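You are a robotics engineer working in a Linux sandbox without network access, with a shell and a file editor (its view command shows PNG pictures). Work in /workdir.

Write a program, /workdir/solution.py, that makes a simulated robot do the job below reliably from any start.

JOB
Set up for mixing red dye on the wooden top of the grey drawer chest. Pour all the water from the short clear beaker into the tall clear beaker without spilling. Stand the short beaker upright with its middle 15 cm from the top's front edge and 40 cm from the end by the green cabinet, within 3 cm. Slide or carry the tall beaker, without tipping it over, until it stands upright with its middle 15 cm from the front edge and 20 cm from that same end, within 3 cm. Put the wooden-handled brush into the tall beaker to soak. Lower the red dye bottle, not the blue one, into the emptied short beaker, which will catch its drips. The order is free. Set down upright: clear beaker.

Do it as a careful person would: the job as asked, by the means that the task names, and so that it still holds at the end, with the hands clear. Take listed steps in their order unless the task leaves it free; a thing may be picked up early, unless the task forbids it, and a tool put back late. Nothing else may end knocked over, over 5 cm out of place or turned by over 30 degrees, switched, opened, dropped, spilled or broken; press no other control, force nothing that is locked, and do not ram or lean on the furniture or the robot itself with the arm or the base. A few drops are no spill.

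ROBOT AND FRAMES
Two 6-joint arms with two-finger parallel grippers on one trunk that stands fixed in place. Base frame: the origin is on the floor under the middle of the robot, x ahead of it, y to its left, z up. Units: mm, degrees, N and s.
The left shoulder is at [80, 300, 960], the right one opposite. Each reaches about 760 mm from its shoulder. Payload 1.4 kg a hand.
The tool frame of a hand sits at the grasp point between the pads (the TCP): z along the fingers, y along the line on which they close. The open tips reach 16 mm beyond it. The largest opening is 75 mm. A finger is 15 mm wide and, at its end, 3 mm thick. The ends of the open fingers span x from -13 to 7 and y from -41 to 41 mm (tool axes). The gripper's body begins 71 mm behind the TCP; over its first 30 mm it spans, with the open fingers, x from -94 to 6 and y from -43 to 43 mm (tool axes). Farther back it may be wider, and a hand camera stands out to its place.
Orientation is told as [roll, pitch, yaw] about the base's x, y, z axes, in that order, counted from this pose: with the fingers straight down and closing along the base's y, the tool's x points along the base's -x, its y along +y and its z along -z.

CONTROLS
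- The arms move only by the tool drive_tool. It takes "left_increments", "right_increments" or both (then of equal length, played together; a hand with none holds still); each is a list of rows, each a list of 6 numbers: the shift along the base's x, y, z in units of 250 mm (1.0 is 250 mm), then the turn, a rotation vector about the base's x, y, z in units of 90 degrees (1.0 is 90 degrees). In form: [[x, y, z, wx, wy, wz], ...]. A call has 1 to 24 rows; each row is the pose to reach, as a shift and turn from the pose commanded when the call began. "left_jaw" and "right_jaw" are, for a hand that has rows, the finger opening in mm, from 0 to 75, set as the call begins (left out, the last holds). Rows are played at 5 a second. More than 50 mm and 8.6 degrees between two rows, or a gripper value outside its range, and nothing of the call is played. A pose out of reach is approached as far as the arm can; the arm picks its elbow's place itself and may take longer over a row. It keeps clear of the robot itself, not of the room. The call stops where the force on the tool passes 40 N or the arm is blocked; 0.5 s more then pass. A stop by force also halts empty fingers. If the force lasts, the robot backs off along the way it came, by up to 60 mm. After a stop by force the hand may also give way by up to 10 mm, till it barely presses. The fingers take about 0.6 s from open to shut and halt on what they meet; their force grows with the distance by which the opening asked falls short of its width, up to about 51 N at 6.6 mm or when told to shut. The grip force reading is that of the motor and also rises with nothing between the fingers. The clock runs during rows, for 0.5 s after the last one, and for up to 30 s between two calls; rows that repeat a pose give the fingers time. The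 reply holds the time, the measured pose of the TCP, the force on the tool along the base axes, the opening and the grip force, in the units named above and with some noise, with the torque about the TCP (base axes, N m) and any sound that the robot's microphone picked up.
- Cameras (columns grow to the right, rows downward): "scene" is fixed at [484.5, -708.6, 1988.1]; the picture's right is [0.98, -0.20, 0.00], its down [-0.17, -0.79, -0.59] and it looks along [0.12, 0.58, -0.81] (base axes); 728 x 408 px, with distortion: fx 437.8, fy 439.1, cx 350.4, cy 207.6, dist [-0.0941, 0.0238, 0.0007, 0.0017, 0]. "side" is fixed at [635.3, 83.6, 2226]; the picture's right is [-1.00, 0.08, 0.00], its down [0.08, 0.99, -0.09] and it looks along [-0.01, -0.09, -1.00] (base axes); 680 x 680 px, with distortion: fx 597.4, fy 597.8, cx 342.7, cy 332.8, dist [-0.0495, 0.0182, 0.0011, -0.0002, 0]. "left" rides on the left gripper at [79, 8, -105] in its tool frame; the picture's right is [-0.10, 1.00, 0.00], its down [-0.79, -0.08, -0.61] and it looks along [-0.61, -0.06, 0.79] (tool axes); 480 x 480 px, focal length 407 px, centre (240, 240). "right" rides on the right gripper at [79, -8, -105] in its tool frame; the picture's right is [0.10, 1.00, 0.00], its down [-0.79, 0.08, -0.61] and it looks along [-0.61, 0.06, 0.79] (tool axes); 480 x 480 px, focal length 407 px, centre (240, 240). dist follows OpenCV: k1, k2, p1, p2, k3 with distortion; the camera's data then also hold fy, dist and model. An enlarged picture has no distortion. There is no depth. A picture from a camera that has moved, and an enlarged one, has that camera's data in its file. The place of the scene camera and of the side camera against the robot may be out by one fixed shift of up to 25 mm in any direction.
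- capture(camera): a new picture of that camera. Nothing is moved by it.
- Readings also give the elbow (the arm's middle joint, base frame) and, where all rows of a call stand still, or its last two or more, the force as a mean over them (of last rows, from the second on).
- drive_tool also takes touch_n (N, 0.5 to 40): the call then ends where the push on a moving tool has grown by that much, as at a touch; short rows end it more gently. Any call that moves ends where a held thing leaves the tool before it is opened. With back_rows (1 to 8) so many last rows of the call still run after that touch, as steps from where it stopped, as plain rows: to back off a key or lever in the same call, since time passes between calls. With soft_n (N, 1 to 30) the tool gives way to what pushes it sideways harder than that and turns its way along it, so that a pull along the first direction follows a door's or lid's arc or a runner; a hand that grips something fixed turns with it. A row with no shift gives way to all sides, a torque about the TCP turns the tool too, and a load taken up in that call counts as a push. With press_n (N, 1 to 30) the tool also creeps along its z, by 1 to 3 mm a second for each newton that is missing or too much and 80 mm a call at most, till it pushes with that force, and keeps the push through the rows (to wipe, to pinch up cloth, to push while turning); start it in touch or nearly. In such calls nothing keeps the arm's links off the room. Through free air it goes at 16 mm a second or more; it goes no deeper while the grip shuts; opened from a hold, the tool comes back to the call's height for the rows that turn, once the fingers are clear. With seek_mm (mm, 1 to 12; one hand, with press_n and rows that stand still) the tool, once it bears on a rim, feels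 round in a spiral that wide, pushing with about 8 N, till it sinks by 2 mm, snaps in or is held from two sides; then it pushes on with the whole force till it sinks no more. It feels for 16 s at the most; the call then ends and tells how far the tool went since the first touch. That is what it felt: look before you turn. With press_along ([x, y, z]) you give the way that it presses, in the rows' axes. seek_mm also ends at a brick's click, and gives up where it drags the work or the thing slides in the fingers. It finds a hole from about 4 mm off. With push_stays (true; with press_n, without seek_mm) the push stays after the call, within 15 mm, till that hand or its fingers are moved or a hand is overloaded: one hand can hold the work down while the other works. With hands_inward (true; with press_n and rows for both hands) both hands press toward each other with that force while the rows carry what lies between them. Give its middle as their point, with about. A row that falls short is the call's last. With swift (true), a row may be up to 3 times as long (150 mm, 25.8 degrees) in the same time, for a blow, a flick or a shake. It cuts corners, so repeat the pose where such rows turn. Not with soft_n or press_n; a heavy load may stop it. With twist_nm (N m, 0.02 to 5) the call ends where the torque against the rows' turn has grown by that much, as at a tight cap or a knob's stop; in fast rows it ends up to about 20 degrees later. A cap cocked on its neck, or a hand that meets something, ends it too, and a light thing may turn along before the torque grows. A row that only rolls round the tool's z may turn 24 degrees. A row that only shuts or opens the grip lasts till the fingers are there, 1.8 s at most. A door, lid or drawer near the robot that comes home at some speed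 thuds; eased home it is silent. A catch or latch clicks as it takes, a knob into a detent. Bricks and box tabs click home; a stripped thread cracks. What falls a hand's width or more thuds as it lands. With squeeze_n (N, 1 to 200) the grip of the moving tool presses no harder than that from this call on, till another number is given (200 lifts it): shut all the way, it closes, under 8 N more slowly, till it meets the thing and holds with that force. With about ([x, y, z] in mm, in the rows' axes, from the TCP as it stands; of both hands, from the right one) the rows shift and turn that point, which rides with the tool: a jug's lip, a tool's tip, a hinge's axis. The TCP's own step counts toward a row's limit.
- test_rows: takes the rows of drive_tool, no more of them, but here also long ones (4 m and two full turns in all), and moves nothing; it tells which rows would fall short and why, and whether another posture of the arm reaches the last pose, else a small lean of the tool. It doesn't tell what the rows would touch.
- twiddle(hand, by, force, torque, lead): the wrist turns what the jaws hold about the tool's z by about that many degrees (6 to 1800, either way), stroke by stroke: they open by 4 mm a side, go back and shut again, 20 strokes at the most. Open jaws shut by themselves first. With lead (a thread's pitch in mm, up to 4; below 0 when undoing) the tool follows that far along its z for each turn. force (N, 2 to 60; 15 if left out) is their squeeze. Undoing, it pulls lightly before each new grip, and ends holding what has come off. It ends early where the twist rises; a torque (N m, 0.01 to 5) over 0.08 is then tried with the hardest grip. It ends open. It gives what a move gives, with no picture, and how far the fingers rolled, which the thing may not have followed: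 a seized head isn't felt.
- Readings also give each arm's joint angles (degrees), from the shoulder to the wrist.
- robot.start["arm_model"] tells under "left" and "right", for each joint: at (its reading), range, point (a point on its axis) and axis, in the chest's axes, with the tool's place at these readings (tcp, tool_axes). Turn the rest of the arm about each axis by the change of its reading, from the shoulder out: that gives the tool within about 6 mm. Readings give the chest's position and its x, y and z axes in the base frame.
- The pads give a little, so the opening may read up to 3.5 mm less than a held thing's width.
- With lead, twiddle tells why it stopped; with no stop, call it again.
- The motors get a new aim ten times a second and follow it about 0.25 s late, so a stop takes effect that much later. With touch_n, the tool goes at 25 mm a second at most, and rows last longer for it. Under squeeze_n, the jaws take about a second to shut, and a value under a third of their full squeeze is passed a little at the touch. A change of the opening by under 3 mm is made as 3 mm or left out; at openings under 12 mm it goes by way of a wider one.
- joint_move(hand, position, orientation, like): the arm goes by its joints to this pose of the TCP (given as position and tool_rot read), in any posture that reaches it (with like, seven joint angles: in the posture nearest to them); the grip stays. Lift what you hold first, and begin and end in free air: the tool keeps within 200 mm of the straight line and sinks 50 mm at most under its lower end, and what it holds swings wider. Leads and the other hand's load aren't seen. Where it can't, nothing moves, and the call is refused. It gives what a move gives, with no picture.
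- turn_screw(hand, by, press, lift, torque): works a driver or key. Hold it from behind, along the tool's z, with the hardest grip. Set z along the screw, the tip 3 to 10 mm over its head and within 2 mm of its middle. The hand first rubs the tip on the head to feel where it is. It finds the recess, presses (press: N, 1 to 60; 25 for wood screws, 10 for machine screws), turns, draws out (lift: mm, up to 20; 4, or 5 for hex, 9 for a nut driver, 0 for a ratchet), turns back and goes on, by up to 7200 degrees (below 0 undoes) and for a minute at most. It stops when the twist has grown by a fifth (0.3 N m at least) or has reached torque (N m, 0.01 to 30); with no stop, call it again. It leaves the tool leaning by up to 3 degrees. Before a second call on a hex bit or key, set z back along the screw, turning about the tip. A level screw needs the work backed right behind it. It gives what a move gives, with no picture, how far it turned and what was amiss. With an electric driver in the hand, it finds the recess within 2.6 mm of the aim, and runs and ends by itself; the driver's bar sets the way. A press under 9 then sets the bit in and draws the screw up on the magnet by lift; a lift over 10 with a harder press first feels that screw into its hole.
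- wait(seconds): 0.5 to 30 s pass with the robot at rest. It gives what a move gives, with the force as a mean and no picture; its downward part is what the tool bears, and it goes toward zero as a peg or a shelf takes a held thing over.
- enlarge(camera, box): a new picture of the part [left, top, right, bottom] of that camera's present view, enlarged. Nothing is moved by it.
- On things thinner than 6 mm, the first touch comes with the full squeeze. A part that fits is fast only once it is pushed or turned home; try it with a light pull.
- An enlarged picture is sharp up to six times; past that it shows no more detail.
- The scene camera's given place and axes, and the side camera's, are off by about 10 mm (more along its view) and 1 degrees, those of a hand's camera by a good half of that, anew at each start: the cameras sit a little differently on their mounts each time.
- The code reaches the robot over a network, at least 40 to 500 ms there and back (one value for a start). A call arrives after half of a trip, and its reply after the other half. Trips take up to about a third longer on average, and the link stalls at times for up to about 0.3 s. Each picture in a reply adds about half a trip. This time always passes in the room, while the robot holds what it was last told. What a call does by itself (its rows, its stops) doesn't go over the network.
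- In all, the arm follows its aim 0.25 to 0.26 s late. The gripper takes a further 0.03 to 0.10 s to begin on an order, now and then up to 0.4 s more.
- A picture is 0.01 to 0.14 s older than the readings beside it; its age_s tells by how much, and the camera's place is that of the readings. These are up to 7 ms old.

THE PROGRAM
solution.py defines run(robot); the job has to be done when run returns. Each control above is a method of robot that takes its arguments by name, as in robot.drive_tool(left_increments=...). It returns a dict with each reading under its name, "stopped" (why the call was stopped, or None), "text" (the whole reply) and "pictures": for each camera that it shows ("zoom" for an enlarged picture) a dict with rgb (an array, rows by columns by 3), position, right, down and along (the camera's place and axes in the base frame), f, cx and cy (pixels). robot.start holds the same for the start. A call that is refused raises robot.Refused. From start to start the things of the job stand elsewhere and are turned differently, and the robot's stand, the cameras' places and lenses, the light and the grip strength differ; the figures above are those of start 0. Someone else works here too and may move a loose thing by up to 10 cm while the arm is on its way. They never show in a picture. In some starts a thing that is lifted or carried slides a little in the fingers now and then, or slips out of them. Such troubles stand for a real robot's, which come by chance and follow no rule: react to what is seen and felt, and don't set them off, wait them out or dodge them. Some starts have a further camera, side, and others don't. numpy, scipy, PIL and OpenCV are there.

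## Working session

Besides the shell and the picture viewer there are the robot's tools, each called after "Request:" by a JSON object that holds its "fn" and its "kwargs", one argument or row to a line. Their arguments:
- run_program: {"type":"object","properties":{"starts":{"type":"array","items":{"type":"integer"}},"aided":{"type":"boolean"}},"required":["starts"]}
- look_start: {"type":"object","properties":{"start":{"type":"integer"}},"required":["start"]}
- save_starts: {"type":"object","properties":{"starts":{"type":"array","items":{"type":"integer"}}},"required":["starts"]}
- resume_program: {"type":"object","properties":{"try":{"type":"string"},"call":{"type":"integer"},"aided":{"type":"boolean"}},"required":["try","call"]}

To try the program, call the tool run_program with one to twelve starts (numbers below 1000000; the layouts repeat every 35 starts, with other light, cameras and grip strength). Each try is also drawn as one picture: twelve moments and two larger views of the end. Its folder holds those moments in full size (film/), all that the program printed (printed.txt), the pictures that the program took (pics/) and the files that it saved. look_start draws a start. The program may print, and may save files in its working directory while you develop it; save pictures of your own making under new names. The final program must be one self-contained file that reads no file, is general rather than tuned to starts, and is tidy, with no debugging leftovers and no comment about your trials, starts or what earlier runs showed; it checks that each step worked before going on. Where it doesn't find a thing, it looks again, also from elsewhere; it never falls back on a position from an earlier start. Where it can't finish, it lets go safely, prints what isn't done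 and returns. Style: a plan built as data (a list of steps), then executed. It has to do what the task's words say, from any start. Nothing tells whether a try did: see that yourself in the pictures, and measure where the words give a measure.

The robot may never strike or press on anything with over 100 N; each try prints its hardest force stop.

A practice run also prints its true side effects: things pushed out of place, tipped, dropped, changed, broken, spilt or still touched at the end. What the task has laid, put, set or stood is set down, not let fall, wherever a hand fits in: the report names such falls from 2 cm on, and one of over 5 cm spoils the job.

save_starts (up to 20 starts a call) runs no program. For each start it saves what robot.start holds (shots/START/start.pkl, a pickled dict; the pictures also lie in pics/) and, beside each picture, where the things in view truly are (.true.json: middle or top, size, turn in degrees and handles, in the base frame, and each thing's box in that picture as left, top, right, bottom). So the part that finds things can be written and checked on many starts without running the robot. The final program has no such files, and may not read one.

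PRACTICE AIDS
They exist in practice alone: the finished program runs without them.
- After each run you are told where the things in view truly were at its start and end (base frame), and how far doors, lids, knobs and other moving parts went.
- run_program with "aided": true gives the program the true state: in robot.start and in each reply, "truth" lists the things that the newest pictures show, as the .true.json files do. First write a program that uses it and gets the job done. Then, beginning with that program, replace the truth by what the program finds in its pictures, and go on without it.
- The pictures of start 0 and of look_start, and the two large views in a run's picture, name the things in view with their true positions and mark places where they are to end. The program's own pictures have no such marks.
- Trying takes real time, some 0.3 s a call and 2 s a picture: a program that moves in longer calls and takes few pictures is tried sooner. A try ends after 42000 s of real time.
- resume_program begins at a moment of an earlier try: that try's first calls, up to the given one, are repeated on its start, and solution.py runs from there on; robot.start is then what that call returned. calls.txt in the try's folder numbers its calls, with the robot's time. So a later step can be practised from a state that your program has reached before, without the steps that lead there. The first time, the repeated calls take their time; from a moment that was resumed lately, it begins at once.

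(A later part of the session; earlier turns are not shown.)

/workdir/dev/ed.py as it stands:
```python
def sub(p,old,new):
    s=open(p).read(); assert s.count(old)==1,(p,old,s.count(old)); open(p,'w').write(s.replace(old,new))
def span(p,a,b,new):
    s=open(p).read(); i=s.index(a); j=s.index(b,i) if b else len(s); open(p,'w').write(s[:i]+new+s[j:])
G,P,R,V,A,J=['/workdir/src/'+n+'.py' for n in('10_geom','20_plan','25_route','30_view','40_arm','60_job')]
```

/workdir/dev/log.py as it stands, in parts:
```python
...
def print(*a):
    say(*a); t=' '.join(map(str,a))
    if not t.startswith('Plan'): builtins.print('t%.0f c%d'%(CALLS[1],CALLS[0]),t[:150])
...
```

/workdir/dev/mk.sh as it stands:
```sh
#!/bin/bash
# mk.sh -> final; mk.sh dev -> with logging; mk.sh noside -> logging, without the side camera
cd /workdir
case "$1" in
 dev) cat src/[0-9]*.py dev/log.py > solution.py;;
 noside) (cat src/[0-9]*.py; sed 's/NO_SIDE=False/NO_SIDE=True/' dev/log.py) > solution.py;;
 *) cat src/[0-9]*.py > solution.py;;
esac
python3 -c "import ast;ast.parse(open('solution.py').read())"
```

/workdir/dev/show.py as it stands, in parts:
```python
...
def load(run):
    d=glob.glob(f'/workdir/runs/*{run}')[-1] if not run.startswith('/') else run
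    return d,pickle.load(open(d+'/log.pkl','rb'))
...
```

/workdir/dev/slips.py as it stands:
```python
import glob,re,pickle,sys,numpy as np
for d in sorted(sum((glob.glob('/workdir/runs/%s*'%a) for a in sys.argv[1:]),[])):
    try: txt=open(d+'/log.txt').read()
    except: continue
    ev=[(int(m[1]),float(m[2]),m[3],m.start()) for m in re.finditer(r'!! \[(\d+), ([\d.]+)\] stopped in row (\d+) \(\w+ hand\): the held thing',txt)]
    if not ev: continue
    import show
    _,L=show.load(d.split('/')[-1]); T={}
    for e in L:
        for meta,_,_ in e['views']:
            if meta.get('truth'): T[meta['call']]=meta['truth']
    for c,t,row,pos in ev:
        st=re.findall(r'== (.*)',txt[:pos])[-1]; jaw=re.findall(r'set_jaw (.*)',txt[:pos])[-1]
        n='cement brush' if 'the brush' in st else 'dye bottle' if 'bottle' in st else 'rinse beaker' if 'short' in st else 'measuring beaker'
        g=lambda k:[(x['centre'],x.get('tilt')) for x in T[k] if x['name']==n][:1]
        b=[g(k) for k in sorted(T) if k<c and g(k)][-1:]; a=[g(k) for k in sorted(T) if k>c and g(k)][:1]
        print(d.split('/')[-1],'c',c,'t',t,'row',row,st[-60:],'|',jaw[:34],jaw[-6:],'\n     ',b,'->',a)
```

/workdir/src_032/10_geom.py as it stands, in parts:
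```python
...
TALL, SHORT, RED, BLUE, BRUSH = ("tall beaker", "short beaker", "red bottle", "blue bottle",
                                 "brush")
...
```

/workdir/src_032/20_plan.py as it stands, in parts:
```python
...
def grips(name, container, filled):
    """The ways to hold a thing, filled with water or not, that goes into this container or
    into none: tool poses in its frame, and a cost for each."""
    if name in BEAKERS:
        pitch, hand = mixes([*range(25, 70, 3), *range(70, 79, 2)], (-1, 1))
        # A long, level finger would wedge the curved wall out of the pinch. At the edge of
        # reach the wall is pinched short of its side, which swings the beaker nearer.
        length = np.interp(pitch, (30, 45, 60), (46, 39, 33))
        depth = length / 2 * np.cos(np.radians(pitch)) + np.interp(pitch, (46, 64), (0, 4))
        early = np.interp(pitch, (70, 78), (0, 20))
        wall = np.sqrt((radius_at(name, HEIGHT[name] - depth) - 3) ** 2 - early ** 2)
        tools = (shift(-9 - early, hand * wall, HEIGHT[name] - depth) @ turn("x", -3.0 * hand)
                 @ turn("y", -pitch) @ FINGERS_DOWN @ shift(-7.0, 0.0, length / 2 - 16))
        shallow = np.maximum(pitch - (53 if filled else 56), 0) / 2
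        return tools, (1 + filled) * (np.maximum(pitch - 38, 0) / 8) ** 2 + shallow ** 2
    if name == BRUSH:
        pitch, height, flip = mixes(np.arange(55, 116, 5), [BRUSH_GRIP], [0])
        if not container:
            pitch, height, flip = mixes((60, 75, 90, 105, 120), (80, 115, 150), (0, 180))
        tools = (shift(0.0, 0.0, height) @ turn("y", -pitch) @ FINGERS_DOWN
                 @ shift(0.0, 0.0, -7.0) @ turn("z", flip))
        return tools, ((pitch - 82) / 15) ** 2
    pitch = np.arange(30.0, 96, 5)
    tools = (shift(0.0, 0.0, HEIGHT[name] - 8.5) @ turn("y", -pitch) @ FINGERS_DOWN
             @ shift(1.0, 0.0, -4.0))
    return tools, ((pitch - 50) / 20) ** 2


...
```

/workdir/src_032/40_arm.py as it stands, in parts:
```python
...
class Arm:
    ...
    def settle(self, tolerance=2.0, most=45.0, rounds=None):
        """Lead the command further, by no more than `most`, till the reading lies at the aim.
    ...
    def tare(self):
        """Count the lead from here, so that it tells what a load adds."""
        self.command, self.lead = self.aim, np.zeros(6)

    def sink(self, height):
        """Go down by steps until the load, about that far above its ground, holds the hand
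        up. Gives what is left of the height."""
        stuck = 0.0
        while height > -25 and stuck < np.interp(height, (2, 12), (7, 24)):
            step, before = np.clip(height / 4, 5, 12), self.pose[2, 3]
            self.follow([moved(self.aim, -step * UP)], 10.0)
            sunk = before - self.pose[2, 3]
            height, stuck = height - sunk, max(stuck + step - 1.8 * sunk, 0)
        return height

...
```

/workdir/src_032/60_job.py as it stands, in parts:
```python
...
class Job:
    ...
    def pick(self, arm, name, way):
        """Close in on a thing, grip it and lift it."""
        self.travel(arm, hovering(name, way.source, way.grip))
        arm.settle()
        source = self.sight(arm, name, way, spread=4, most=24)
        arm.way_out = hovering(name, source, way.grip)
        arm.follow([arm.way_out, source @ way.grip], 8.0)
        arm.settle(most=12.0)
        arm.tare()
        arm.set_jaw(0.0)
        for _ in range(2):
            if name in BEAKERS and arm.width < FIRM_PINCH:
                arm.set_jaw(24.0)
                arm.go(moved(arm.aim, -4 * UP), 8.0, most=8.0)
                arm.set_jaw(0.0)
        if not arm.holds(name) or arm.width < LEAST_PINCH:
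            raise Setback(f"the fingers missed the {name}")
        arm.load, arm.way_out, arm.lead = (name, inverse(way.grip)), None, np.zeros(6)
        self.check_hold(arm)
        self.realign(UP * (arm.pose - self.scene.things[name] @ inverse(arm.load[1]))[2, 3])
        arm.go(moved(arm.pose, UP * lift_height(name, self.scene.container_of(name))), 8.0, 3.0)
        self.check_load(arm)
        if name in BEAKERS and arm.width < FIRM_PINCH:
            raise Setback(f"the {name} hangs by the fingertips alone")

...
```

```bash
cd /workdir && cat > dev/rounds.py <<'E'
import re,glob,sys,numpy as np
n=0
for f in sorted(glob.glob('/workdir/runs/%s*/log.txt'%sys.argv[1])):
    for l in open(f):
        if l.startswith('       rounds'):
            R=[[eval(x) for x in re.findall(r'\[.*?\]',p)] for p in l.split('|')]; n+=1
            e=[np.linalg.norm(r[1][:3]) for r in R]
            if len(R)>int(sys.argv[2]) and max(e[2:])>float(sys.argv[3]): print(f.split('/')[3][-3:],'q',R[0][2],' '.join('%d,%d>%d,%d/%d'%(r[0][0],r[0][2],r[1][0],r[1][2],np.linalg.norm(r[1][3:])) for r in R))
print(n)
E
python3 dev/rounds.py 033 3 5; grep -v "^      " runs/033_start612/log.txt | grep -B19 "fingertips alone" | cut -c1-130
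```

```text
615 q [51.1, 40.2, 19.4] 3,-6>6,-7/0 -4,0>1,-6/0 -3,4>0,-5/0 -2,5>1,-2/0
615 q [23.3, 93.0, -5.7] 0,0>-2,-17/2 2,17>-2,-15/3 4,31>2,-5/1 3,36>2,1/0
615 q [8.6, 109.0, 55.3] -3,-1>1,6/1 -4,-7>1,6/1 -4,-13>1,6/1 -4,-13>1,6/1 -4,-13>1,6/0 -4,-13>1,6/0 -4,-13>1,6/0 -4,-13>1,6/0
58
  settle left t115 c52 [620, -21, 1092] err [-1, -2, 0, 0, 0, 0] lead [-1, -2, 22, 0, -1, -2] w 40.2
    48 sight tall beaker m 0.76/0.37 [-6.2, -10.9, 3.4, -2.5, -4.9, 0.0]
  settle left t124 c58 [612, -32, 1068] err [-1, 0, 4, 0, 0, 0] lead [3, -2, 10, 0, 0, -2] w 40.2
  set_jaw left t127 c59 [612, -33, 1068] err [-1, -1, 4, 0, 0, 0] lead [0, 0, 0, 0, 0, 0] w 2.4
  set_jaw left t129 c60 [612, -33, 1068] err [-1, -1, 4, 0, 0, 0] lead [0, 0, 0, 0, 0, 0] w 24.4
  settle left t131 c62 [613, -33, 1062] err [0, -1, 1, 0, 0, 0] lead [1, 0, -5, 0, 0, 0] w 24.4
  set_jaw left t134 c63 [614, -33, 1062] err [0, -1, 2, 0, 0, 0] lead [1, 0, -5, 0, 0, 0] w 4.0
  set_jaw left t136 c64 [614, -34, 1062] err [1, -1, 2, 0, -1, 0] lead [1, 0, -5, 0, 0, 0] w 23.8
  settle left t142 c69 [614, -33, 1061] err [1, -1, 4, 0, -1, 0] lead [-1, 2, -12, 1, 1, 0] w 23.8
  set_jaw left t144 c70 [614, -34, 1061] err [1, -1, 5, 0, -1, 0] lead [-1, 2, -12, 1, 1, 0] w 4.0
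    49 check_hold tall beaker m 0.75/0.29 [-3.7, 4.7, -5.5, 4.8, 4.4, -0.4]
  hold: lean 3.0 w 4.0 tcp in thing [ -8.3 -46.9 151.1] err [3, -3, 17, -1, -2, 0]
  realign [-0. -0. -5.]
  settle left t150 c74 [615, -34, 1075] err [1, 0, -1, 0, 0, 0] lead [4, 0, 10, -1, -2, 0] w 4.0
    50 check_hold tall beaker m 0.75/0.29 [-1.0, 1.4, -0.6, 0.3, 0.0, -0.1]
  hold: lean 3.3 w 4.0 tcp in thing [ -7.  -47.1 152. ] err [1, 0, -1, 0, 0, 0]
    51 find_load tall beaker m 0.74/0.85 [5.9, 4.4, 0.5, -0.7, -4.3, 0.9]
  realign [-0.2 -5.3  0. ]
  load: lean 2.8 level -10.0
Setback: the tall beaker hangs by the fingertips alone
```

```bash
cd /workdir/dev && export OMP_NUM_THREADS=1 OPENBLAS_NUM_THREADS=1 && grep -v "^      " ../runs/033_start612/log.txt | grep -B6 " 48 sight" | cut -c1-120; grep -v "^      " ../runs/032_start615/log.txt | grep -B16 "fingers missed" | head -11| cut -c1-120; N=$(grep -v "^      " ../runs/032_start615/log.txt | grep -B16 "fingers missed" | grep sight | tail -1 | awk '{print $1}'); python3 show.py 033_start612 47 48 49 032_start615 $N
```

```text
== stand the tall beaker at its place: left pitch 64 cost 40
    46 sight tall beaker m 0.67/0.55 [7.8, 7.1, -15.9, 0.4, 3.2, -0.0]
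    47 sight tall beaker m 0.72/0.55 [15.5, 4.3, -17.8, 1.1, 3.2, -0.0]
  realign [13.6  6.4 -5. ]
== stand the tall beaker at its place: left pitch 67 cost 70
  settle left t115 c52 [620, -21, 1092] err [-1, -2, 0, 0, 0, 0] lead [-1, -2, 22, 0, -1, -2] w 40.2
    48 sight tall beaker m 0.76/0.37 [-6.2, -10.9, 3.4, -2.5, -4.9, 0.0]
== set the tall beaker aside: right pitch 70 cost 88
    61 sight tall beaker m 0.55/0.65 [-4.0, 22.3, 11.0, -0.7, -1.6, -0.0]
    62 sight tall beaker m 0.79/0.66 [-10.6, 17.6, 34.9, 0.1, -3.8, 0.0]
  realign [-13.8  17.6  36.5]
== set the tall beaker aside: right pitch 72 cost 112
  settle right t94 c41 [644, 0, 1124] err [0, 0, -3, 0, 0, 0] lead [16, -3, 8, 2, -5, 0] w 40.0
    63 sight tall beaker m 0.65/0.26 [7.0, 4.8, -1.5, 2.5, -1.0, 0.0]
    64 sight tall beaker m 0.80/0.26 [12.7, 6.2, 5.2, 3.1, -8.2, -0.0]
  settle right t102 c47 [655, 5, 1104] err [0, -1, 2, 0, 0, 0] lead [17, 1, -4, 2, -3, 1] w 40.0
  set_jaw right t104 c48 [655, 5, 1108] err [0, -1, 5, 0, 0, 0] lead [0, 0, 0, 0, 0, 0] w 1.7
  set_jaw right t106 c49 [655, 5, 1108] err [0, -1, 5, 0, 0, 0] lead [0, 0, 0, 0, 0, 0] w 23.8
```

View /workdir/v/show.png

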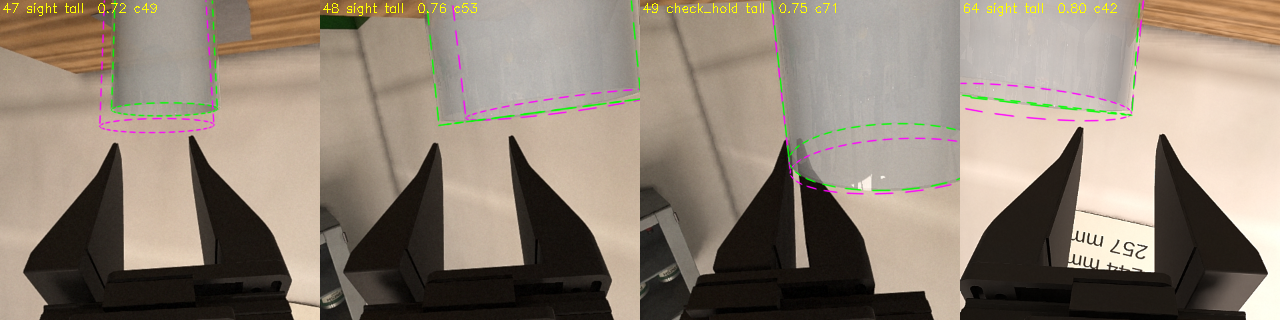

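```bash
cd /workdir/dev && python3 - <<'E'
from ed import *
sub(J,'''        arm.settle(most=12.0)
        arm.tare()
''','''        if name == BRUSH:
            arm.sink(0.0)
        else:
            arm.settle(most=12.0)
        arm.tare()
''')
sub(A,'''        """Go down by steps until the load, about that far above its ground, holds the hand
        up. Gives what is left of the height."""''','''        """Go down by steps until the load or the fingertips, about that far above their
        ground, hold the hand up. Gives what is left of the height."""''')
E
grep -v "^      " ../runs/032_start612/log.txt | grep -B5 "does not see the brush" | cut -c1-130;  grep -v "^      " ../runs/032_start601/log.txt | grep -B4 "does not see the tall" | cut -c1-130; cat > moved_at.py <<'E'
from show import *
d,L=load(sys.argv[1]); T={}; last=None
for e in L:
    for m,_,_ in e['views']:
        if m.get('truth'): T[m['call']]=m['truth']
for c in sorted(T):
    p=[t['centre'] for t in T[c] if sys.argv[2] in t['name']][:1]
    if abs(c-int(sys.argv[3]))<12 and p and p!=last: print(c,p,end='; '); last=p
print()
E
python3 moved_at.py 032_start612 brush 268; python3 moved_at.py 032_start601 measuring 13; cd .. && dev/mk.sh dev
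```

```text
  realign [-3.1  5.8 -5.7]
== put the brush into the tall beaker: left pitch 100 cost 15
  settle left t545 c267 [464, 138, 969] err [1, 0, -2, 0, 0, 0] lead [0, 1, 9, -1, -1, 0] w 44.0
    251 sight brush m -0.04/0.10 [1.7, 4.5, -2.3, 1.2, 0.5, -0.8]
    252 sight brush m 0.32/0.11 [-21.7, -14.5, 7.0, 1.3, 0.2, -17.2]
Setback: the hand's camera does not see the brush where it stood
  realign [0. 0. 0.]
Plan: stand the tall beaker at its place; pour the water and stand the short beaker at its place; put the brush into the tall beak
== stand the tall beaker at its place: left pitch 61 cost 37
    20 sight tall beaker m 0.80/0.51 [-6.4, 71.5, 2.6, -2.1, -1.1, -0.0]
Setback: the hand's camera does not see the tall beaker where it stood
260 [[432.0, 190.0, 928.0]]; 268 [[400.0, 141.0, 928.0]]; 
2 [[569.0, -43.0, 995.0]]; 12 [[576.0, 41.0, 995.0]]; 
```

Request:
{"fn": "run_program", "kwargs": {
  "starts": [630,631,632,634,635,639,641,642,644,645,646,648],
  "aided": true
}}

```text
start 630: the program ran to its end; ended at 425 s after 253 calls; force stops 0; side effects: none; picture: runs/034_start630/film.png
truly, at the start (base frame, mm): rinse beaker middle [573.0, 219.0, 970.0], turned -4.0 degrees; measuring beaker middle [621.0, -32.0, 995.0], turned -148.0 degrees; pattern chest top top [639.0, -23.0, 920.0], turned -85.0 degrees; cement brush middle [325.0, 149.0, 928.0], turned 98.0 degrees; dye bottle middle [637.0, 420.0, 985.0], turned 20.0 degrees; counter pattern middle [513.0, -289.0, 921.0], turned -85.0 degrees; dye bottle middle [706.0, 471.0, 985.0], turned 95.0 degrees
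truly, at the end (base frame, mm): rinse beaker middle [454.0, 90.0, 970.0], turned -31.0 degrees; measuring beaker middle [438.0, 292.0, 995.0], turned -109.0 degrees; pattern chest top top [639.0, -23.0, 920.0], turned -85.0 degrees; cement brush middle [424.0, 290.0, 1014.0], turned 7.0 degrees; dye bottle middle [458.0, 88.0, 989.0], turned -19.0 degrees; counter pattern middle [513.0, -289.0, 921.0], turned -85.0 degrees; pattern chest size thirty-five drawer middle [531.0, -32.0, 799.0], slid to 0.0 (shut 0.0, open 437.0)
truly, parts that move: pattern chest size thirty-five drawer slides from 0 (shut) to 437 (open) mm: 0 at the start, 0 to 0 on the way, 0 at the end; pattern chest size thirty-six drawer slides from 0 (shut) to 437 (open) mm: 0 at the start, 0 to 0 on the way, 0 at the end
t425 c253 All is done.
t425 c253 END {'tall ': [198.0, 148.0], 'short': [402.0, 146.0], 'blue ': [44.0, 432.0], 'red b': [402.0, 146.0], 'brush': [198.0, 148.0]} [253, 424.6]

start 631: the program ran to its end; ended at 429 s after 262 calls; force stops 0; side effects: none; picture: runs/034_start631/film.png
truly, at the start (base frame, mm): rinse beaker middle [667.0, 166.0, 970.0], turned -85.0 degrees; measuring beaker middle [695.0, -76.0, 995.0], turned 89.0 degrees; pattern chest top top [726.0, -6.0, 920.0], turned -86.0 degrees; cement brush middle [450.0, 185.0, 928.0], turned 85.0 degrees; dye bottle middle [657.0, 470.0, 985.0], turned -13.0 degrees; counter pattern middle [595.0, -267.0, 921.0], turned -86.0 degrees; vamp pattern middle [654.0, 177.0, 780.0], turned -94.0 degrees; pattern chest size thirty-five drawer middle [619.0, -13.0, 799.0], slid to 0.0 (shut 0.0, open 437.0)
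truly, at the end (base frame, mm): rinse beaker middle [551.0, 113.0, 970.0], turned -88.0 degrees; measuring beaker middle [535.0, 314.0, 995.0], turned 144.0 degrees; pattern chest top top [726.0, -6.0, 920.0], turned -86.0 degrees; cement brush middle [514.0, 310.0, 1016.0], turned -3.0 degrees; dye bottle middle [553.0, 110.0, 989.0], turned -44.0 degrees; counter pattern middle [595.0, -267.0, 921.0], turned -86.0 degrees
truly, parts that move: pattern chest size thirty-five drawer slides from 0 (shut) to 437 (open) mm: 0 at the start, 0 to 0 on the way, 0 at the end; pattern chest size thirty-six drawer slides from 0 (shut) to 437 (open) mm: 0 at the start, 0 to 0 on the way, 0 at the end; pattern chest size thirty-seven drawer slides from 0 (shut) to 437 (open) mm: 0 at the start, 0 to 0 on the way, 0 at the end; findings cabinet laces drawer slides from 0 (shut) to 250 (open) mm: 0 at the start, 0 to 0 on the way, 0 at the end
t428 c262 All is done.
t428 c262 END {'short': [399.0, 152.0], 'tall ': [198.0, 150.0], 'red b': [399.0, 152.0], 'blue ': [40.0, 432.0], 'brush': [198.0, 150.0]} [262, 428.3]

start 632: the program ran to its end; ended at 448 s after 263 calls; force stops 0; side effects: none; picture: runs/034_start632/film.png
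truly, at the start (base frame, mm): rinse beaker middle [563.0, 11.0, 970.0], turned 158.0 degrees; measuring beaker middle [612.0, -177.0, 995.0], turned 2.0 degrees; pattern chest top top [641.0, -49.0, 920.0], turned -88.0 degrees; cement brush middle [369.0, 194.0, 928.0], turned 89.0 degrees; dye bottle middle [585.0, 182.0, 985.0], turned 149.0 degrees; counter pattern middle [507.0, -405.0, 921.0], turned -88.0 degrees; dye bottle middle [736.0, 345.0, 985.0], turned 92.0 degrees
truly, at the end (base frame, mm): rinse beaker middle [474.0, 70.0, 970.0], turned 171.0 degrees; measuring beaker middle [456.0, 273.0, 995.0], turned 51.0 degrees; pattern chest top top [641.0, -49.0, 920.0], turned -88.0 degrees; cement brush middle [441.0, 278.0, 1015.0], turned -12.0 degrees; dye bottle middle [477.0, 66.0, 989.0], turned 105.0 degrees; counter pattern middle [507.0, -405.0, 921.0], turned -88.0 degrees; pattern chest size thirty-five drawer middle [533.0, -53.0, 799.0], slid to 0.0 (shut 0.0, open 437.0)
truly, parts that move: pattern chest size thirty-five drawer slides from 0 (shut) to 437 (open) mm: 0 at the start, 0 to 0 on the way, 0 at the end; pattern chest size thirty-six drawer slides from 0 (shut) to 437 (open) mm: 0 at the start, 0 to 0 on the way, 0 at the end; pattern chest size thirty-seven drawer slides from 0 (shut) to 437 (open) mm: 0 at the start, 0 to 0 on the way, 0 at the end
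t36 c15 Setback: the tall beaker is no longer where it stood
t448 c263 All is done.
t448 c263 END {'tall ': [201.0, 148.0], 'short': [404.0, 160.0], 'red b': [404.0, 160.0], 'blue ': [140.0, 431.0], 'brush': [201.0, 148.0]} [263, 448.0]

start 634: the program ran to its end; ended at 353 s after 214 calls; force stops 0; side effects: none; picture: runs/034_start634/film.png
truly, at the start (base frame, mm): rinse beaker middle [627.0, 177.0, 970.0], turned -131.0 degrees; measuring beaker middle [626.0, 20.0, 995.0], turned -165.0 degrees; pattern chest top top [697.0, 109.0, 920.0], turned -85.0 degrees; cement brush middle [418.0, 157.0, 928.0], turned 103.0 degrees; dye bottle middle [638.0, 281.0, 985.0], turned -6.0 degrees; counter pattern middle [580.0, -235.0, 921.0], turned -85.0 degrees; pattern chest size thirty-five drawer middle [589.0, 99.0, 799.0], slid to 0.0 (shut 0.0, open 437.0); pattern chest size thirty-six drawer middle [589.0, 99.0, 692.0], slid to 0.0 (shut 0.0, open 437.0); pattern chest size thirty-seven drawer middle [589.0, 99.0, 585.0], slid to 0.0 (shut 0.0, open 437.0)
truly, at the end (base frame, mm): rinse beaker middle [516.0, 223.0, 970.0], turned -131.0 degrees; measuring beaker middle [502.0, 426.0, 995.0], turned -143.0 degrees; pattern chest top top [697.0, 109.0, 920.0], turned -85.0 degrees; cement brush middle [484.0, 416.0, 1016.0], turned 22.0 degrees; dye bottle middle [521.0, 224.0, 989.0], turned -6.0 degrees; counter pattern middle [580.0, -235.0, 921.0], turned -85.0 degrees; pattern chest size thirty-five drawer middle [589.0, 99.0, 799.0], slid to 0.0 (shut 0.0, open 437.0)
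truly, parts that move: pattern chest size thirty-five drawer slides from 0 (shut) to 437 (open) mm: 0 at the start, 0 to 0 on the way, 0 at the end; pattern chest size thirty-six drawer slides from 0 (shut) to 437 (open) mm: 0 at the start, 0 to 0 on the way, 0 at the end; pattern chest size thirty-seven drawer slides from 0 (shut) to 437 (open) mm: 0 at the start, 0 to 0 on the way, 0 at the end
t352 c214 All is done.
t352 c214 END {'tall ': [197.0, 156.0], 'short': [403.0, 151.0], 'red b': [403.0, 151.0], 'blue ': [122.0, 431.0], 'brush': [197.0, 156.0]} [214, 352.2]

start 635: the program ran to its end; ended at 506 s after 253 calls; force stops 0; side effects: rinse beaker tipped; spilled 116 ml or g; spilled 33 ml, which were soaked up; something was spilt; picture: runs/034_start635/film.png
truly, at the start (base frame, mm): rinse beaker middle [604.0, -28.0, 970.0], turned -155.0 degrees; measuring beaker middle [601.0, -157.0, 995.0], turned 99.0 degrees; pattern chest top top [712.0, -152.0, 920.0], turned -84.0 degrees; cement brush middle [440.0, 53.0, 928.0], turned -163.0 degrees; dye bottle middle [753.0, 241.0, 985.0], turned -147.0 degrees; counter pattern middle [591.0, -429.0, 921.0], turned -84.0 degrees; pattern chest size thirty-five drawer middle [605.0, -162.0, 799.0], slid to 0.0 (shut 0.0, open 437.0); pattern chest size thirty-six drawer middle [605.0, -162.0, 692.0], slid to 0.0 (shut 0.0, open 437.0); pattern chest size thirty-seven drawer middle [605.0, -162.0, 585.0], slid to 0.0 (shut 0.0, open 437.0)
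truly, at the end (base frame, mm): rinse beaker middle [525.0, -73.0, 957.0], turned -179.0 degrees; measuring beaker middle [509.0, 158.0, 995.0], turned 136.0 degrees; pattern chest top top [712.0, -152.0, 920.0], turned -84.0 degrees; cement brush middle [489.0, -250.0, 928.0], turned 119.0 degrees; dye bottle middle [753.0, 241.0, 985.0], turned -147.0 degrees; counter pattern middle [591.0, -429.0, 921.0], turned -84.0 degrees; pattern chest size thirty-five drawer middle [605.0, -162.0, 799.0], slid to 0.0 (shut 0.0, open 437.0)
truly, parts that move: pattern chest size thirty-five drawer slides from 0 (shut) to 437 (open) mm: 0 at the start, 0 to 0 on the way, 0 at the end; pattern chest size thirty-six drawer slides from 0 (shut) to 437 (open) mm: 0 at the start, 0 to 0 on the way, 0 at the end; pattern chest size thirty-seven drawer slides from 0 (shut) to 437 (open) mm: 0 at the start, 0 to 0 on the way, 0 at the end
t257 c143 Setback: stopped in row 10 (left hand): the held thing left the tool; the commanded pose is now the measured one
t308 c166 Setback: the short beaker is no longer where it stood
t360 c188 Setback: the short beaker is no longer where it stood
t415 c211 Setback: the short beaker is no longer where it stood
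t466 c233 Setback: the short beaker is no longer where it stood
t506 c253 Not done: pour the water and stand the short beaker at its place; put the red bottle into the short beaker; put the brush into the tall beaker
t506 c253 END {'tall ': [201.0, 149.0], 'short': [270.0, 378.0], 'red b': [142.0, 401.0], 'blue ': [53.0, 431.0], 'brush': [521.0, 50.0]} [253, 506.1]

start 639: the program ran to its end; ended at 499 s after 261 calls; force stops 0; side effects: none; picture: runs/034_start639/film.png
truly, at the start (base frame, mm): rinse beaker middle [551.0, 476.0, 970.0], turned -20.0 degrees; measuring beaker middle [754.0, 309.0, 995.0], turned -158.0 degrees; pattern chest top top [672.0, 436.0, 920.0], turned -44.0 degrees; cement brush middle [542.0, 269.0, 928.0], turned -95.0 degrees; dye bottle middle [554.0, 674.0, 985.0], turned -158.0 degrees; dye bottle middle [506.0, 748.0, 985.0], turned 136.0 degrees; pattern chest size thirty-five drawer middle [597.0, 358.0, 799.0], slid to 0.0 (shut 0.0, open 437.0)
truly, at the end (base frame, mm): rinse beaker middle [465.0, 398.0, 970.0], turned -25.0 degrees; measuring beaker middle [323.0, 542.0, 995.0], turned -106.0 degrees; pattern chest top top [672.0, 436.0, 920.0], turned -44.0 degrees; cement brush middle [311.0, 526.0, 1016.0], turned 60.0 degrees; dye bottle middle [467.0, 400.0, 989.0], turned 172.0 degrees; pattern chest size thirty-five drawer middle [597.0, 358.0, 799.0], slid to 0.0 (shut 0.0, open 437.0)
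truly, parts that move: pattern chest size thirty-five drawer slides from 0 (shut) to 437 (open) mm: 0 at the start, 0 to 0 on the way, 0 at the end; pattern chest size thirty-six drawer slides from 0 (shut) to 437 (open) mm: 0 at the start, 0 to 0 on the way, 0 at the end; pattern chest size thirty-seven drawer slides from 0 (shut) to 437 (open) mm: 0 at the start, 0 to 0 on the way, 0 at the end
t497 c261 All is done.
t497 c261 END {'short': [404.0, 149.0], 'tall ': [201.0, 155.0], 'blue ': [192.0, 429.0], 'red b': [404.0, 149.0], 'brush': [201.0, 155.0]} [261, 497.3]

start 641: the program ran to its end; ended at 422 s after 259 calls; force stops 0; side effects: none; picture: runs/034_start641/film.png
truly, at the start (base frame, mm): rinse beaker middle [536.0, 37.0, 970.0], turned -130.0 degrees; measuring beaker middle [585.0, -105.0, 995.0], turned -172.0 degrees; pattern chest top top [655.0, -41.0, 920.0], turned -86.0 degrees; cement brush middle [381.0, 144.0, 928.0], turned -81.0 degrees; dye bottle middle [753.0, 162.0, 985.0], turned -112.0 degrees; counter pattern middle [531.0, -424.0, 921.0], turned -86.0 degrees; pattern chest size thirty-five drawer middle [548.0, -48.0, 799.0], slid to 0.0 (shut 0.0, open 437.0)
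truly, at the end (base frame, mm): rinse beaker middle [481.0, 77.0, 970.0], turned -125.0 degrees; measuring beaker middle [464.0, 279.0, 995.0], turned -129.0 degrees; pattern chest top top [655.0, -41.0, 920.0], turned -86.0 degrees; cement brush middle [470.0, 277.0, 1018.0], turned 2.0 degrees; dye bottle middle [485.0, 75.0, 989.0], turned -131.0 degrees; counter pattern middle [531.0, -424.0, 921.0], turned -86.0 degrees; pattern chest size thirty-five drawer middle [548.0, -48.0, 799.0], slid to 0.0 (shut 0.0, open 437.0)
truly, parts that move: pattern chest size thirty-five drawer slides from 0 (shut) to 437 (open) mm: 0 at the start, 0 to 0 on the way, 0 at the end; pattern chest size thirty-six drawer slides from 0 (shut) to 437 (open) mm: 0 at the start, 0 to 0 on the way, 0 at the end; pattern chest size thirty-seven drawer slides from 0 (shut) to 437 (open) mm: 0 at the start, 0 to 0 on the way, 0 at the end
t422 c259 All is done.
t422 c259 END {'tall ': [198.0, 150.0], 'short': [400.0, 155.0], 'red b': [400.0, 155.0], 'blue ': [165.0, 432.0], 'brush': [198.0, 150.0]} [259, 421.9]

start 642: the program ran to its end; ended at 510 s after 267 calls; force stops 0; side effects: none; picture: runs/034_start642/film.png
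truly, at the start (base frame, mm): rinse beaker middle [680.0, 199.0, 970.0], turned 21.0 degrees; measuring beaker middle [669.0, -29.0, 995.0], turned -82.0 degrees; pattern chest top top [715.0, -44.0, 920.0], turned -91.0 degrees; cement brush middle [423.0, 279.0, 928.0], turned 77.0 degrees; dye bottle middle [666.0, 418.0, 985.0], turned -86.0 degrees; counter pattern middle [565.0, -310.0, 921.0], turned -91.0 degrees; vamp pattern middle [657.0, 144.0, 780.0], turned -98.0 degrees; pattern chest size thirty-five drawer middle [608.0, -43.0, 799.0], slid to 0.0 (shut 0.0, open 437.0); pattern chest size thirty-six drawer middle [608.0, -43.0, 692.0], slid to 0.0 (shut 0.0, open 437.0)
truly, at the end (base frame, mm): rinse beaker middle [551.0, 86.0, 970.0], turned 8.0 degrees; measuring beaker middle [550.0, 290.0, 995.0], turned -55.0 degrees; pattern chest top top [715.0, -44.0, 920.0], turned -91.0 degrees; cement brush middle [532.0, 290.0, 1015.0], turned 1.0 degrees; dye bottle middle [556.0, 84.0, 989.0], turned -104.0 degrees; counter pattern middle [565.0, -310.0, 921.0], turned -91.0 degrees
truly, parts that move: pattern chest size thirty-five drawer slides from 0 (shut) to 437 (open) mm: 0 at the start, 0 to 0 on the way, 0 at the end; pattern chest size thirty-six drawer slides from 0 (shut) to 437 (open) mm: 0 at the start, 0 to 0 on the way, 0 at the end; pattern chest size thirty-seven drawer slides from 0 (shut) to 437 (open) mm: 0 at the start, 0 to 0 on the way, 0 at the end
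t509 c267 All is done.
t509 c267 END {'tall ': [197.0, 153.0], 'short': [400.0, 155.0], 'red b': [400.0, 155.0], 'blue ': [57.0, 432.0], 'brush': [197.0, 153.0]} [267, 508.8]

start 644: the program ran to its end; ended at 371 s after 223 calls; force stops 0; side effects: none; picture: runs/034_start644/film.png
truly, at the start (base frame, mm): rinse beaker middle [581.0, 190.0, 970.0], turned 91.0 degrees; measuring beaker middle [598.0, 66.0, 995.0], turned 5.0 degrees; pattern chest top top [663.0, 98.0, 920.0], turned -90.0 degrees; cement brush middle [374.0, 160.0, 928.0], turned -101.0 degrees; dye bottle middle [689.0, 310.0, 985.0], turned -1.0 degrees; counter pattern middle [511.0, -285.0, 921.0], turned -90.0 degrees; pattern chest size thirty-five drawer middle [555.0, 98.0, 799.0], slid to 0.0 (shut 0.0, open 437.0); sponge middle [35.0, -818.0, 876.0]
truly, at the end (base frame, mm): rinse beaker middle [500.0, 230.0, 970.0], turned 91.0 degrees; measuring beaker middle [501.0, 429.0, 995.0], turned 34.0 degrees; pattern chest top top [663.0, 98.0, 920.0], turned -90.0 degrees; cement brush middle [526.0, 439.0, 1018.0], turned -159.0 degrees; dye bottle middle [504.0, 229.0, 989.0], turned 0.0 degrees; counter pattern middle [511.0, -285.0, 921.0], turned -90.0 degrees; pattern chest size thirty-five drawer middle [555.0, 98.0, 799.0], slid to 0.0 (shut 0.0, open 437.0)
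truly, parts that move: pattern chest size thirty-five drawer slides from 0 (shut) to 437 (open) mm: 0 at the start, 0 to 0 on the way, 0 at the end; pattern chest size thirty-six drawer slides from 0 (shut) to 437 (open) mm: 0 at the start, 0 to 0 on the way, 0 at the end; pattern chest size thirty-seven drawer slides from 0 (shut) to 437 (open) mm: 0 at the start, 0 to 0 on the way, 0 at the end
t370 c223 All is done.
t370 c223 END {'tall ': [199.0, 157.0], 'short': [397.0, 158.0], 'blue ': [172.0, 431.0], 'red b': [397.0, 158.0], 'brush': [199.0, 157.0]} [223, 369.9]

start 645: the program ran to its end; ended at 478 s after 262 calls; force stops 0; side effects: none; picture: runs/034_start645/film.png
truly, at the start (base frame, mm): rinse beaker middle [532.0, 197.0, 970.0], turned 28.0 degrees; measuring beaker middle [479.0, 37.0, 995.0], turned -87.0 degrees; pattern chest top top [626.0, 105.0, 920.0], turned -92.0 degrees; cement brush middle [370.0, 211.0, 928.0], turned -89.0 degrees; dye bottle middle [743.0, 286.0, 985.0], turned 84.0 degrees; counter pattern middle [463.0, -287.0, 921.0], turned -92.0 degrees; pattern chest size thirty-five drawer middle [518.0, 109.0, 799.0], slid to 0.0 (shut 0.0, open 437.0); pattern chest size thirty-six drawer middle [518.0, 109.0, 692.0], slid to 0.0 (shut 0.0, open 437.0)
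truly, at the end (base frame, mm): rinse beaker middle [468.0, 238.0, 970.0], turned 11.0 degrees; measuring beaker middle [466.0, 436.0, 995.0], turned -46.0 degrees; pattern chest top top [626.0, 105.0, 920.0], turned -92.0 degrees; cement brush middle [476.0, 441.0, 1018.0], turned -165.0 degrees; dye bottle middle [472.0, 235.0, 989.0], turned 59.0 degrees; counter pattern middle [463.0, -287.0, 921.0], turned -92.0 degrees; pattern chest size thirty-five drawer middle [518.0, 109.0, 799.0], slid to 0.0 (shut 0.0, open 437.0); pattern chest size thirty-six drawer middle [518.0, 109.0, 692.0], slid to 0.0 (shut 0.0, open 437.0)
truly, parts that move: pattern chest size thirty-five drawer slides from 0 (shut) to 437 (open) mm: 0 at the start, 0 to 0 on the way, 0 at the end; pattern chest size thirty-six drawer slides from 0 (shut) to 437 (open) mm: 0 at the start, 0 to 0 on the way, 0 at the end; pattern chest size thirty-seven drawer slides from 0 (shut) to 437 (open) mm: 0 at the start, 0 to 0 on the way, 0 at the end
t358 c197 Setback: stopped in row 2 (left hand): the held thing left the tool; the commanded pose is now the measured one
t477 c262 All is done.
t477 c262 END {'tall ': [204.0, 148.0], 'short': [402.0, 159.0], 'red b': [402.0, 159.0], 'blue ': [188.0, 432.0], 'brush': [204.0, 148.0]} [262, 476.8]

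start 646: the program ran to its end; ended at 463 s after 292 calls; force stops 0; side effects: none; picture: runs/034_start646/film.png
truly, at the start (base frame, mm): rinse beaker middle [568.0, 70.0, 970.0], turned 95.0 degrees; measuring beaker middle [544.0, -116.0, 995.0], turned 75.0 degrees; pattern chest top top [667.0, -61.0, 920.0], turned -85.0 degrees; cement brush middle [366.0, 148.0, 928.0], turned 106.0 degrees; dye bottle middle [475.0, 141.0, 985.0], turned -168.0 degrees; counter pattern middle [500.0, -378.0, 921.0], turned -85.0 degrees; pattern chest size thirty-five drawer middle [559.0, -71.0, 799.0], slid to 0.0 (shut 0.0, open 437.0); pattern chest size thirty-six drawer middle [559.0, -71.0, 692.0], slid to 0.0 (shut 0.0, open 437.0)
truly, at the end (base frame, mm): rinse beaker middle [485.0, 49.0, 970.0], turned 96.0 degrees; measuring beaker middle [470.0, 256.0, 995.0], turned 122.0 degrees; pattern chest top top [667.0, -61.0, 920.0], turned -85.0 degrees; cement brush middle [478.0, 253.0, 1018.0], turned -9.0 degrees; dye bottle middle [488.0, 48.0, 989.0], turned 177.0 degrees; counter pattern middle [500.0, -378.0, 921.0], turned -85.0 degrees; dye bottle middle [691.0, 383.0, 985.0], turned 95.0 degrees; pattern chest size thirty-five drawer middle [559.0, -71.0, 799.0], slid to 0.0 (shut 0.0, open 437.0)
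truly, parts that move: pattern chest size thirty-five drawer slides from 0 (shut) to 437 (open) mm: 0 at the start, 0 to 0 on the way, 0 at the end; pattern chest size thirty-six drawer slides from 0 (shut) to 437 (open) mm: 0 at the start, 0 to 0 on the way, 0 at the end; pattern chest size thirty-seven drawer slides from 0 (shut) to 437 (open) mm: 0 at the start, 0 to 0 on the way, 0 at the end
t462 c292 All is done.
t462 c292 END {'short': [403.0, 150.0], 'tall ': [195.0, 153.0], 'red b': [403.0, 150.0], 'blue ': [89.0, 385.0], 'brush': [195.0, 153.0]} [292, 462.4]

start 648: the program ran to its end; ended at 524 s after 257 calls; force stops 0; side effects: none; picture: runs/034_start648/film.png
truly, at the start (base frame, mm): rinse beaker middle [600.0, -27.0, 970.0], turned -148.0 degrees; measuring beaker middle [651.0, -305.0, 995.0], turned 2.0 degrees; pattern chest top top [665.0, -94.0, 920.0], turned -88.0 degrees; cement brush middle [429.0, -90.0, 928.0], turned 173.0 degrees; dye bottle middle [680.0, 287.0, 985.0], turned -149.0 degrees; counter pattern middle [529.0, -458.0, 921.0], turned -88.0 degrees; pattern chest size thirty-five drawer middle [558.0, -97.0, 799.0], slid to 0.0 (shut 0.0, open 437.0); pattern chest size thirty-six drawer middle [558.0, -97.0, 692.0], slid to 0.0 (shut 0.0, open 437.0)
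truly, at the end (base frame, mm): rinse beaker middle [497.0, 21.0, 970.0], turned -122.0 degrees; measuring beaker middle [483.0, 229.0, 995.0], turned 74.0 degrees; pattern chest top top [665.0, -94.0, 920.0], turned -88.0 degrees; cement brush middle [481.0, 229.0, 1018.0], turned 44.0 degrees; dye bottle middle [498.0, 16.0, 989.0], turned -160.0 degrees; counter pattern middle [529.0, -458.0, 921.0], turned -88.0 degrees; pattern chest size thirty-five drawer middle [558.0, -97.0, 799.0], slid to 0.0 (shut 0.0, open 437.0)
truly, parts that move: pattern chest size thirty-five drawer slides from 0 (shut) to 437 (open) mm: 0 at the start, 0 to 0 on the way, 0 at the end; pattern chest size thirty-six drawer slides from 0 (shut) to 437 (open) mm: 0 at the start, 0 to 0 on the way, 0 at the end; pattern chest size thirty-seven drawer slides from 0 (shut) to 437 (open) mm: 0 at the start, 0 to 0 on the way, 0 at the end
t522 c257 All is done.
t522 c257 END {'short': [408.0, 156.0], 'tall ': [200.0, 148.0], 'red b': [408.0, 156.0], 'blue ': [147.0, 432.0], 'brush': [200.0, 148.0]} [257, 521.9]
```

```bash
cd /workdir/dev && cp -r ../src ../src_034 && export OMP_NUM_THREADS=1 OPENBLAS_NUM_THREADS=1 && grep -v "^      " ../runs/034_start635/log.txt | grep -B22 "^Setback: stopped" | cut -c1-130 | head -22; python3 slips.py 034 | cut -c1-170; sed -n 136,146p ../runs/034_start635/calls.txt | tr '\n' ';'; echo; python3 rounds.py 034 5 9 | cut -c1-200
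```

```text
  realign [-0.  -0.  -6.9]
== pour the water and stand the short beaker at its place: left pitch 55 cost 32
    135 sight short beaker m 0.66/0.84 [-0.3, -3.9, 8.8, -1.8, -0.9, -0.0]
    136 sight short beaker m 0.67/0.84 [0.3, -4.1, 8.7, -1.9, -1.2, -0.0]
  realign [-1.1 -2.2 10.6]
== pour the water and stand the short beaker at its place: left pitch 55 cost 28
  settle left t235 c128 [574, -45, 1060] err [0, -1, 0, 0, 0, 0] lead [3, 2, -8, 1, 1, 0] w 37.1
    137 sight short beaker m 0.88/0.42 [-3.4, -3.1, -4.3, -0.2, 0.2, 0.0]
  settle left t241 c133 [578, -54, 1017] err [1, 1, -3, 0, 0, 0] lead [1, 1, 4, 0, 0, 0] w 37.1
  set_jaw left t243 c134 [578, -54, 1018] err [1, 1, -1, 0, 0, 0] lead [0, 0, 0, 0, 0, 0] w 7.9
    138 check_hold short beaker m 0.77/0.55 [-2.0, 0.9, 3.9, -0.7, -0.2, 0.1]
  hold: lean 3.2 w 7.9 tcp in thing [ -1.5 -35.8  88.6] err [1, 1, -1, 0, 0, 0]
  realign [-0.  -0.  -0.8]
  settle left t246 c137 [576, -52, 1030] err [-2, 2, -1, 0, 0, 0] lead [6, -5, 11, -1, -2, 0] w 7.9
    139 check_hold short beaker m 0.78/0.56 [0.0, -0.2, -0.6, -0.0, 0.2, 0.0]
  hold: lean 2.9 w 7.9 tcp in thing [ -1.7 -35.8  89.2] err [-2, 2, -1, 0, 0, 0]
    140 find_load short beaker m 0.73/0.78 [3.9, 0.5, -0.4, 0.5, 2.4, -0.3]
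    141 find_load short beaker m 0.82/0.48 [2.5, 0.9, -0.3, 1.5, 2.7, 1.1]
  realign [-4.9 -0.1 -0. ]
  load: lean 2.7 level 9.8
  settle left t254 c142 [544, -8, 1030] err [0, -1, -2, 0, 0, 0] lead [6, -2, 21, -2, -3, 0] w 6.8
   !! [143, 257.1] stopped in row 10 (left hand): the held thing left the tool; the commanded pose is now the measured one ['stopp
034_start635 c 143 t 257.1 row 10 d stand the short beaker at its place: left pitch 55 cost 28 | left t243 c134 [578, -54, 1018] er  w 7.9 
      [[([601.0, -26.0, 983.0], 1)]] -> [[([525.0, -73.0, 957.0], 87)]]
034_start645 c 197 t 358.4 row 2  the red bottle into the short beaker: left pitch 75 cost 14 | left t344 c186 [747, 281, 1053] er w 24.5 
      [[([744.0, 287.0, 999.0], 0)]] -> [[([734.0, 267.0, 985.0], 0)]]
136 245.4 s drive_tool;137 246.5 s drive_tool;138 246.7 s capture;139 247.2 s enlarge;140 247.5 s enlarge;141 253.0 s drive_tool;142 254.0 s drive_tool;143 257.1 s drive_tool;144 259.2 s drive_tool;145 260.3 s drive_tool;146 260.4 s enlarge;
549
```

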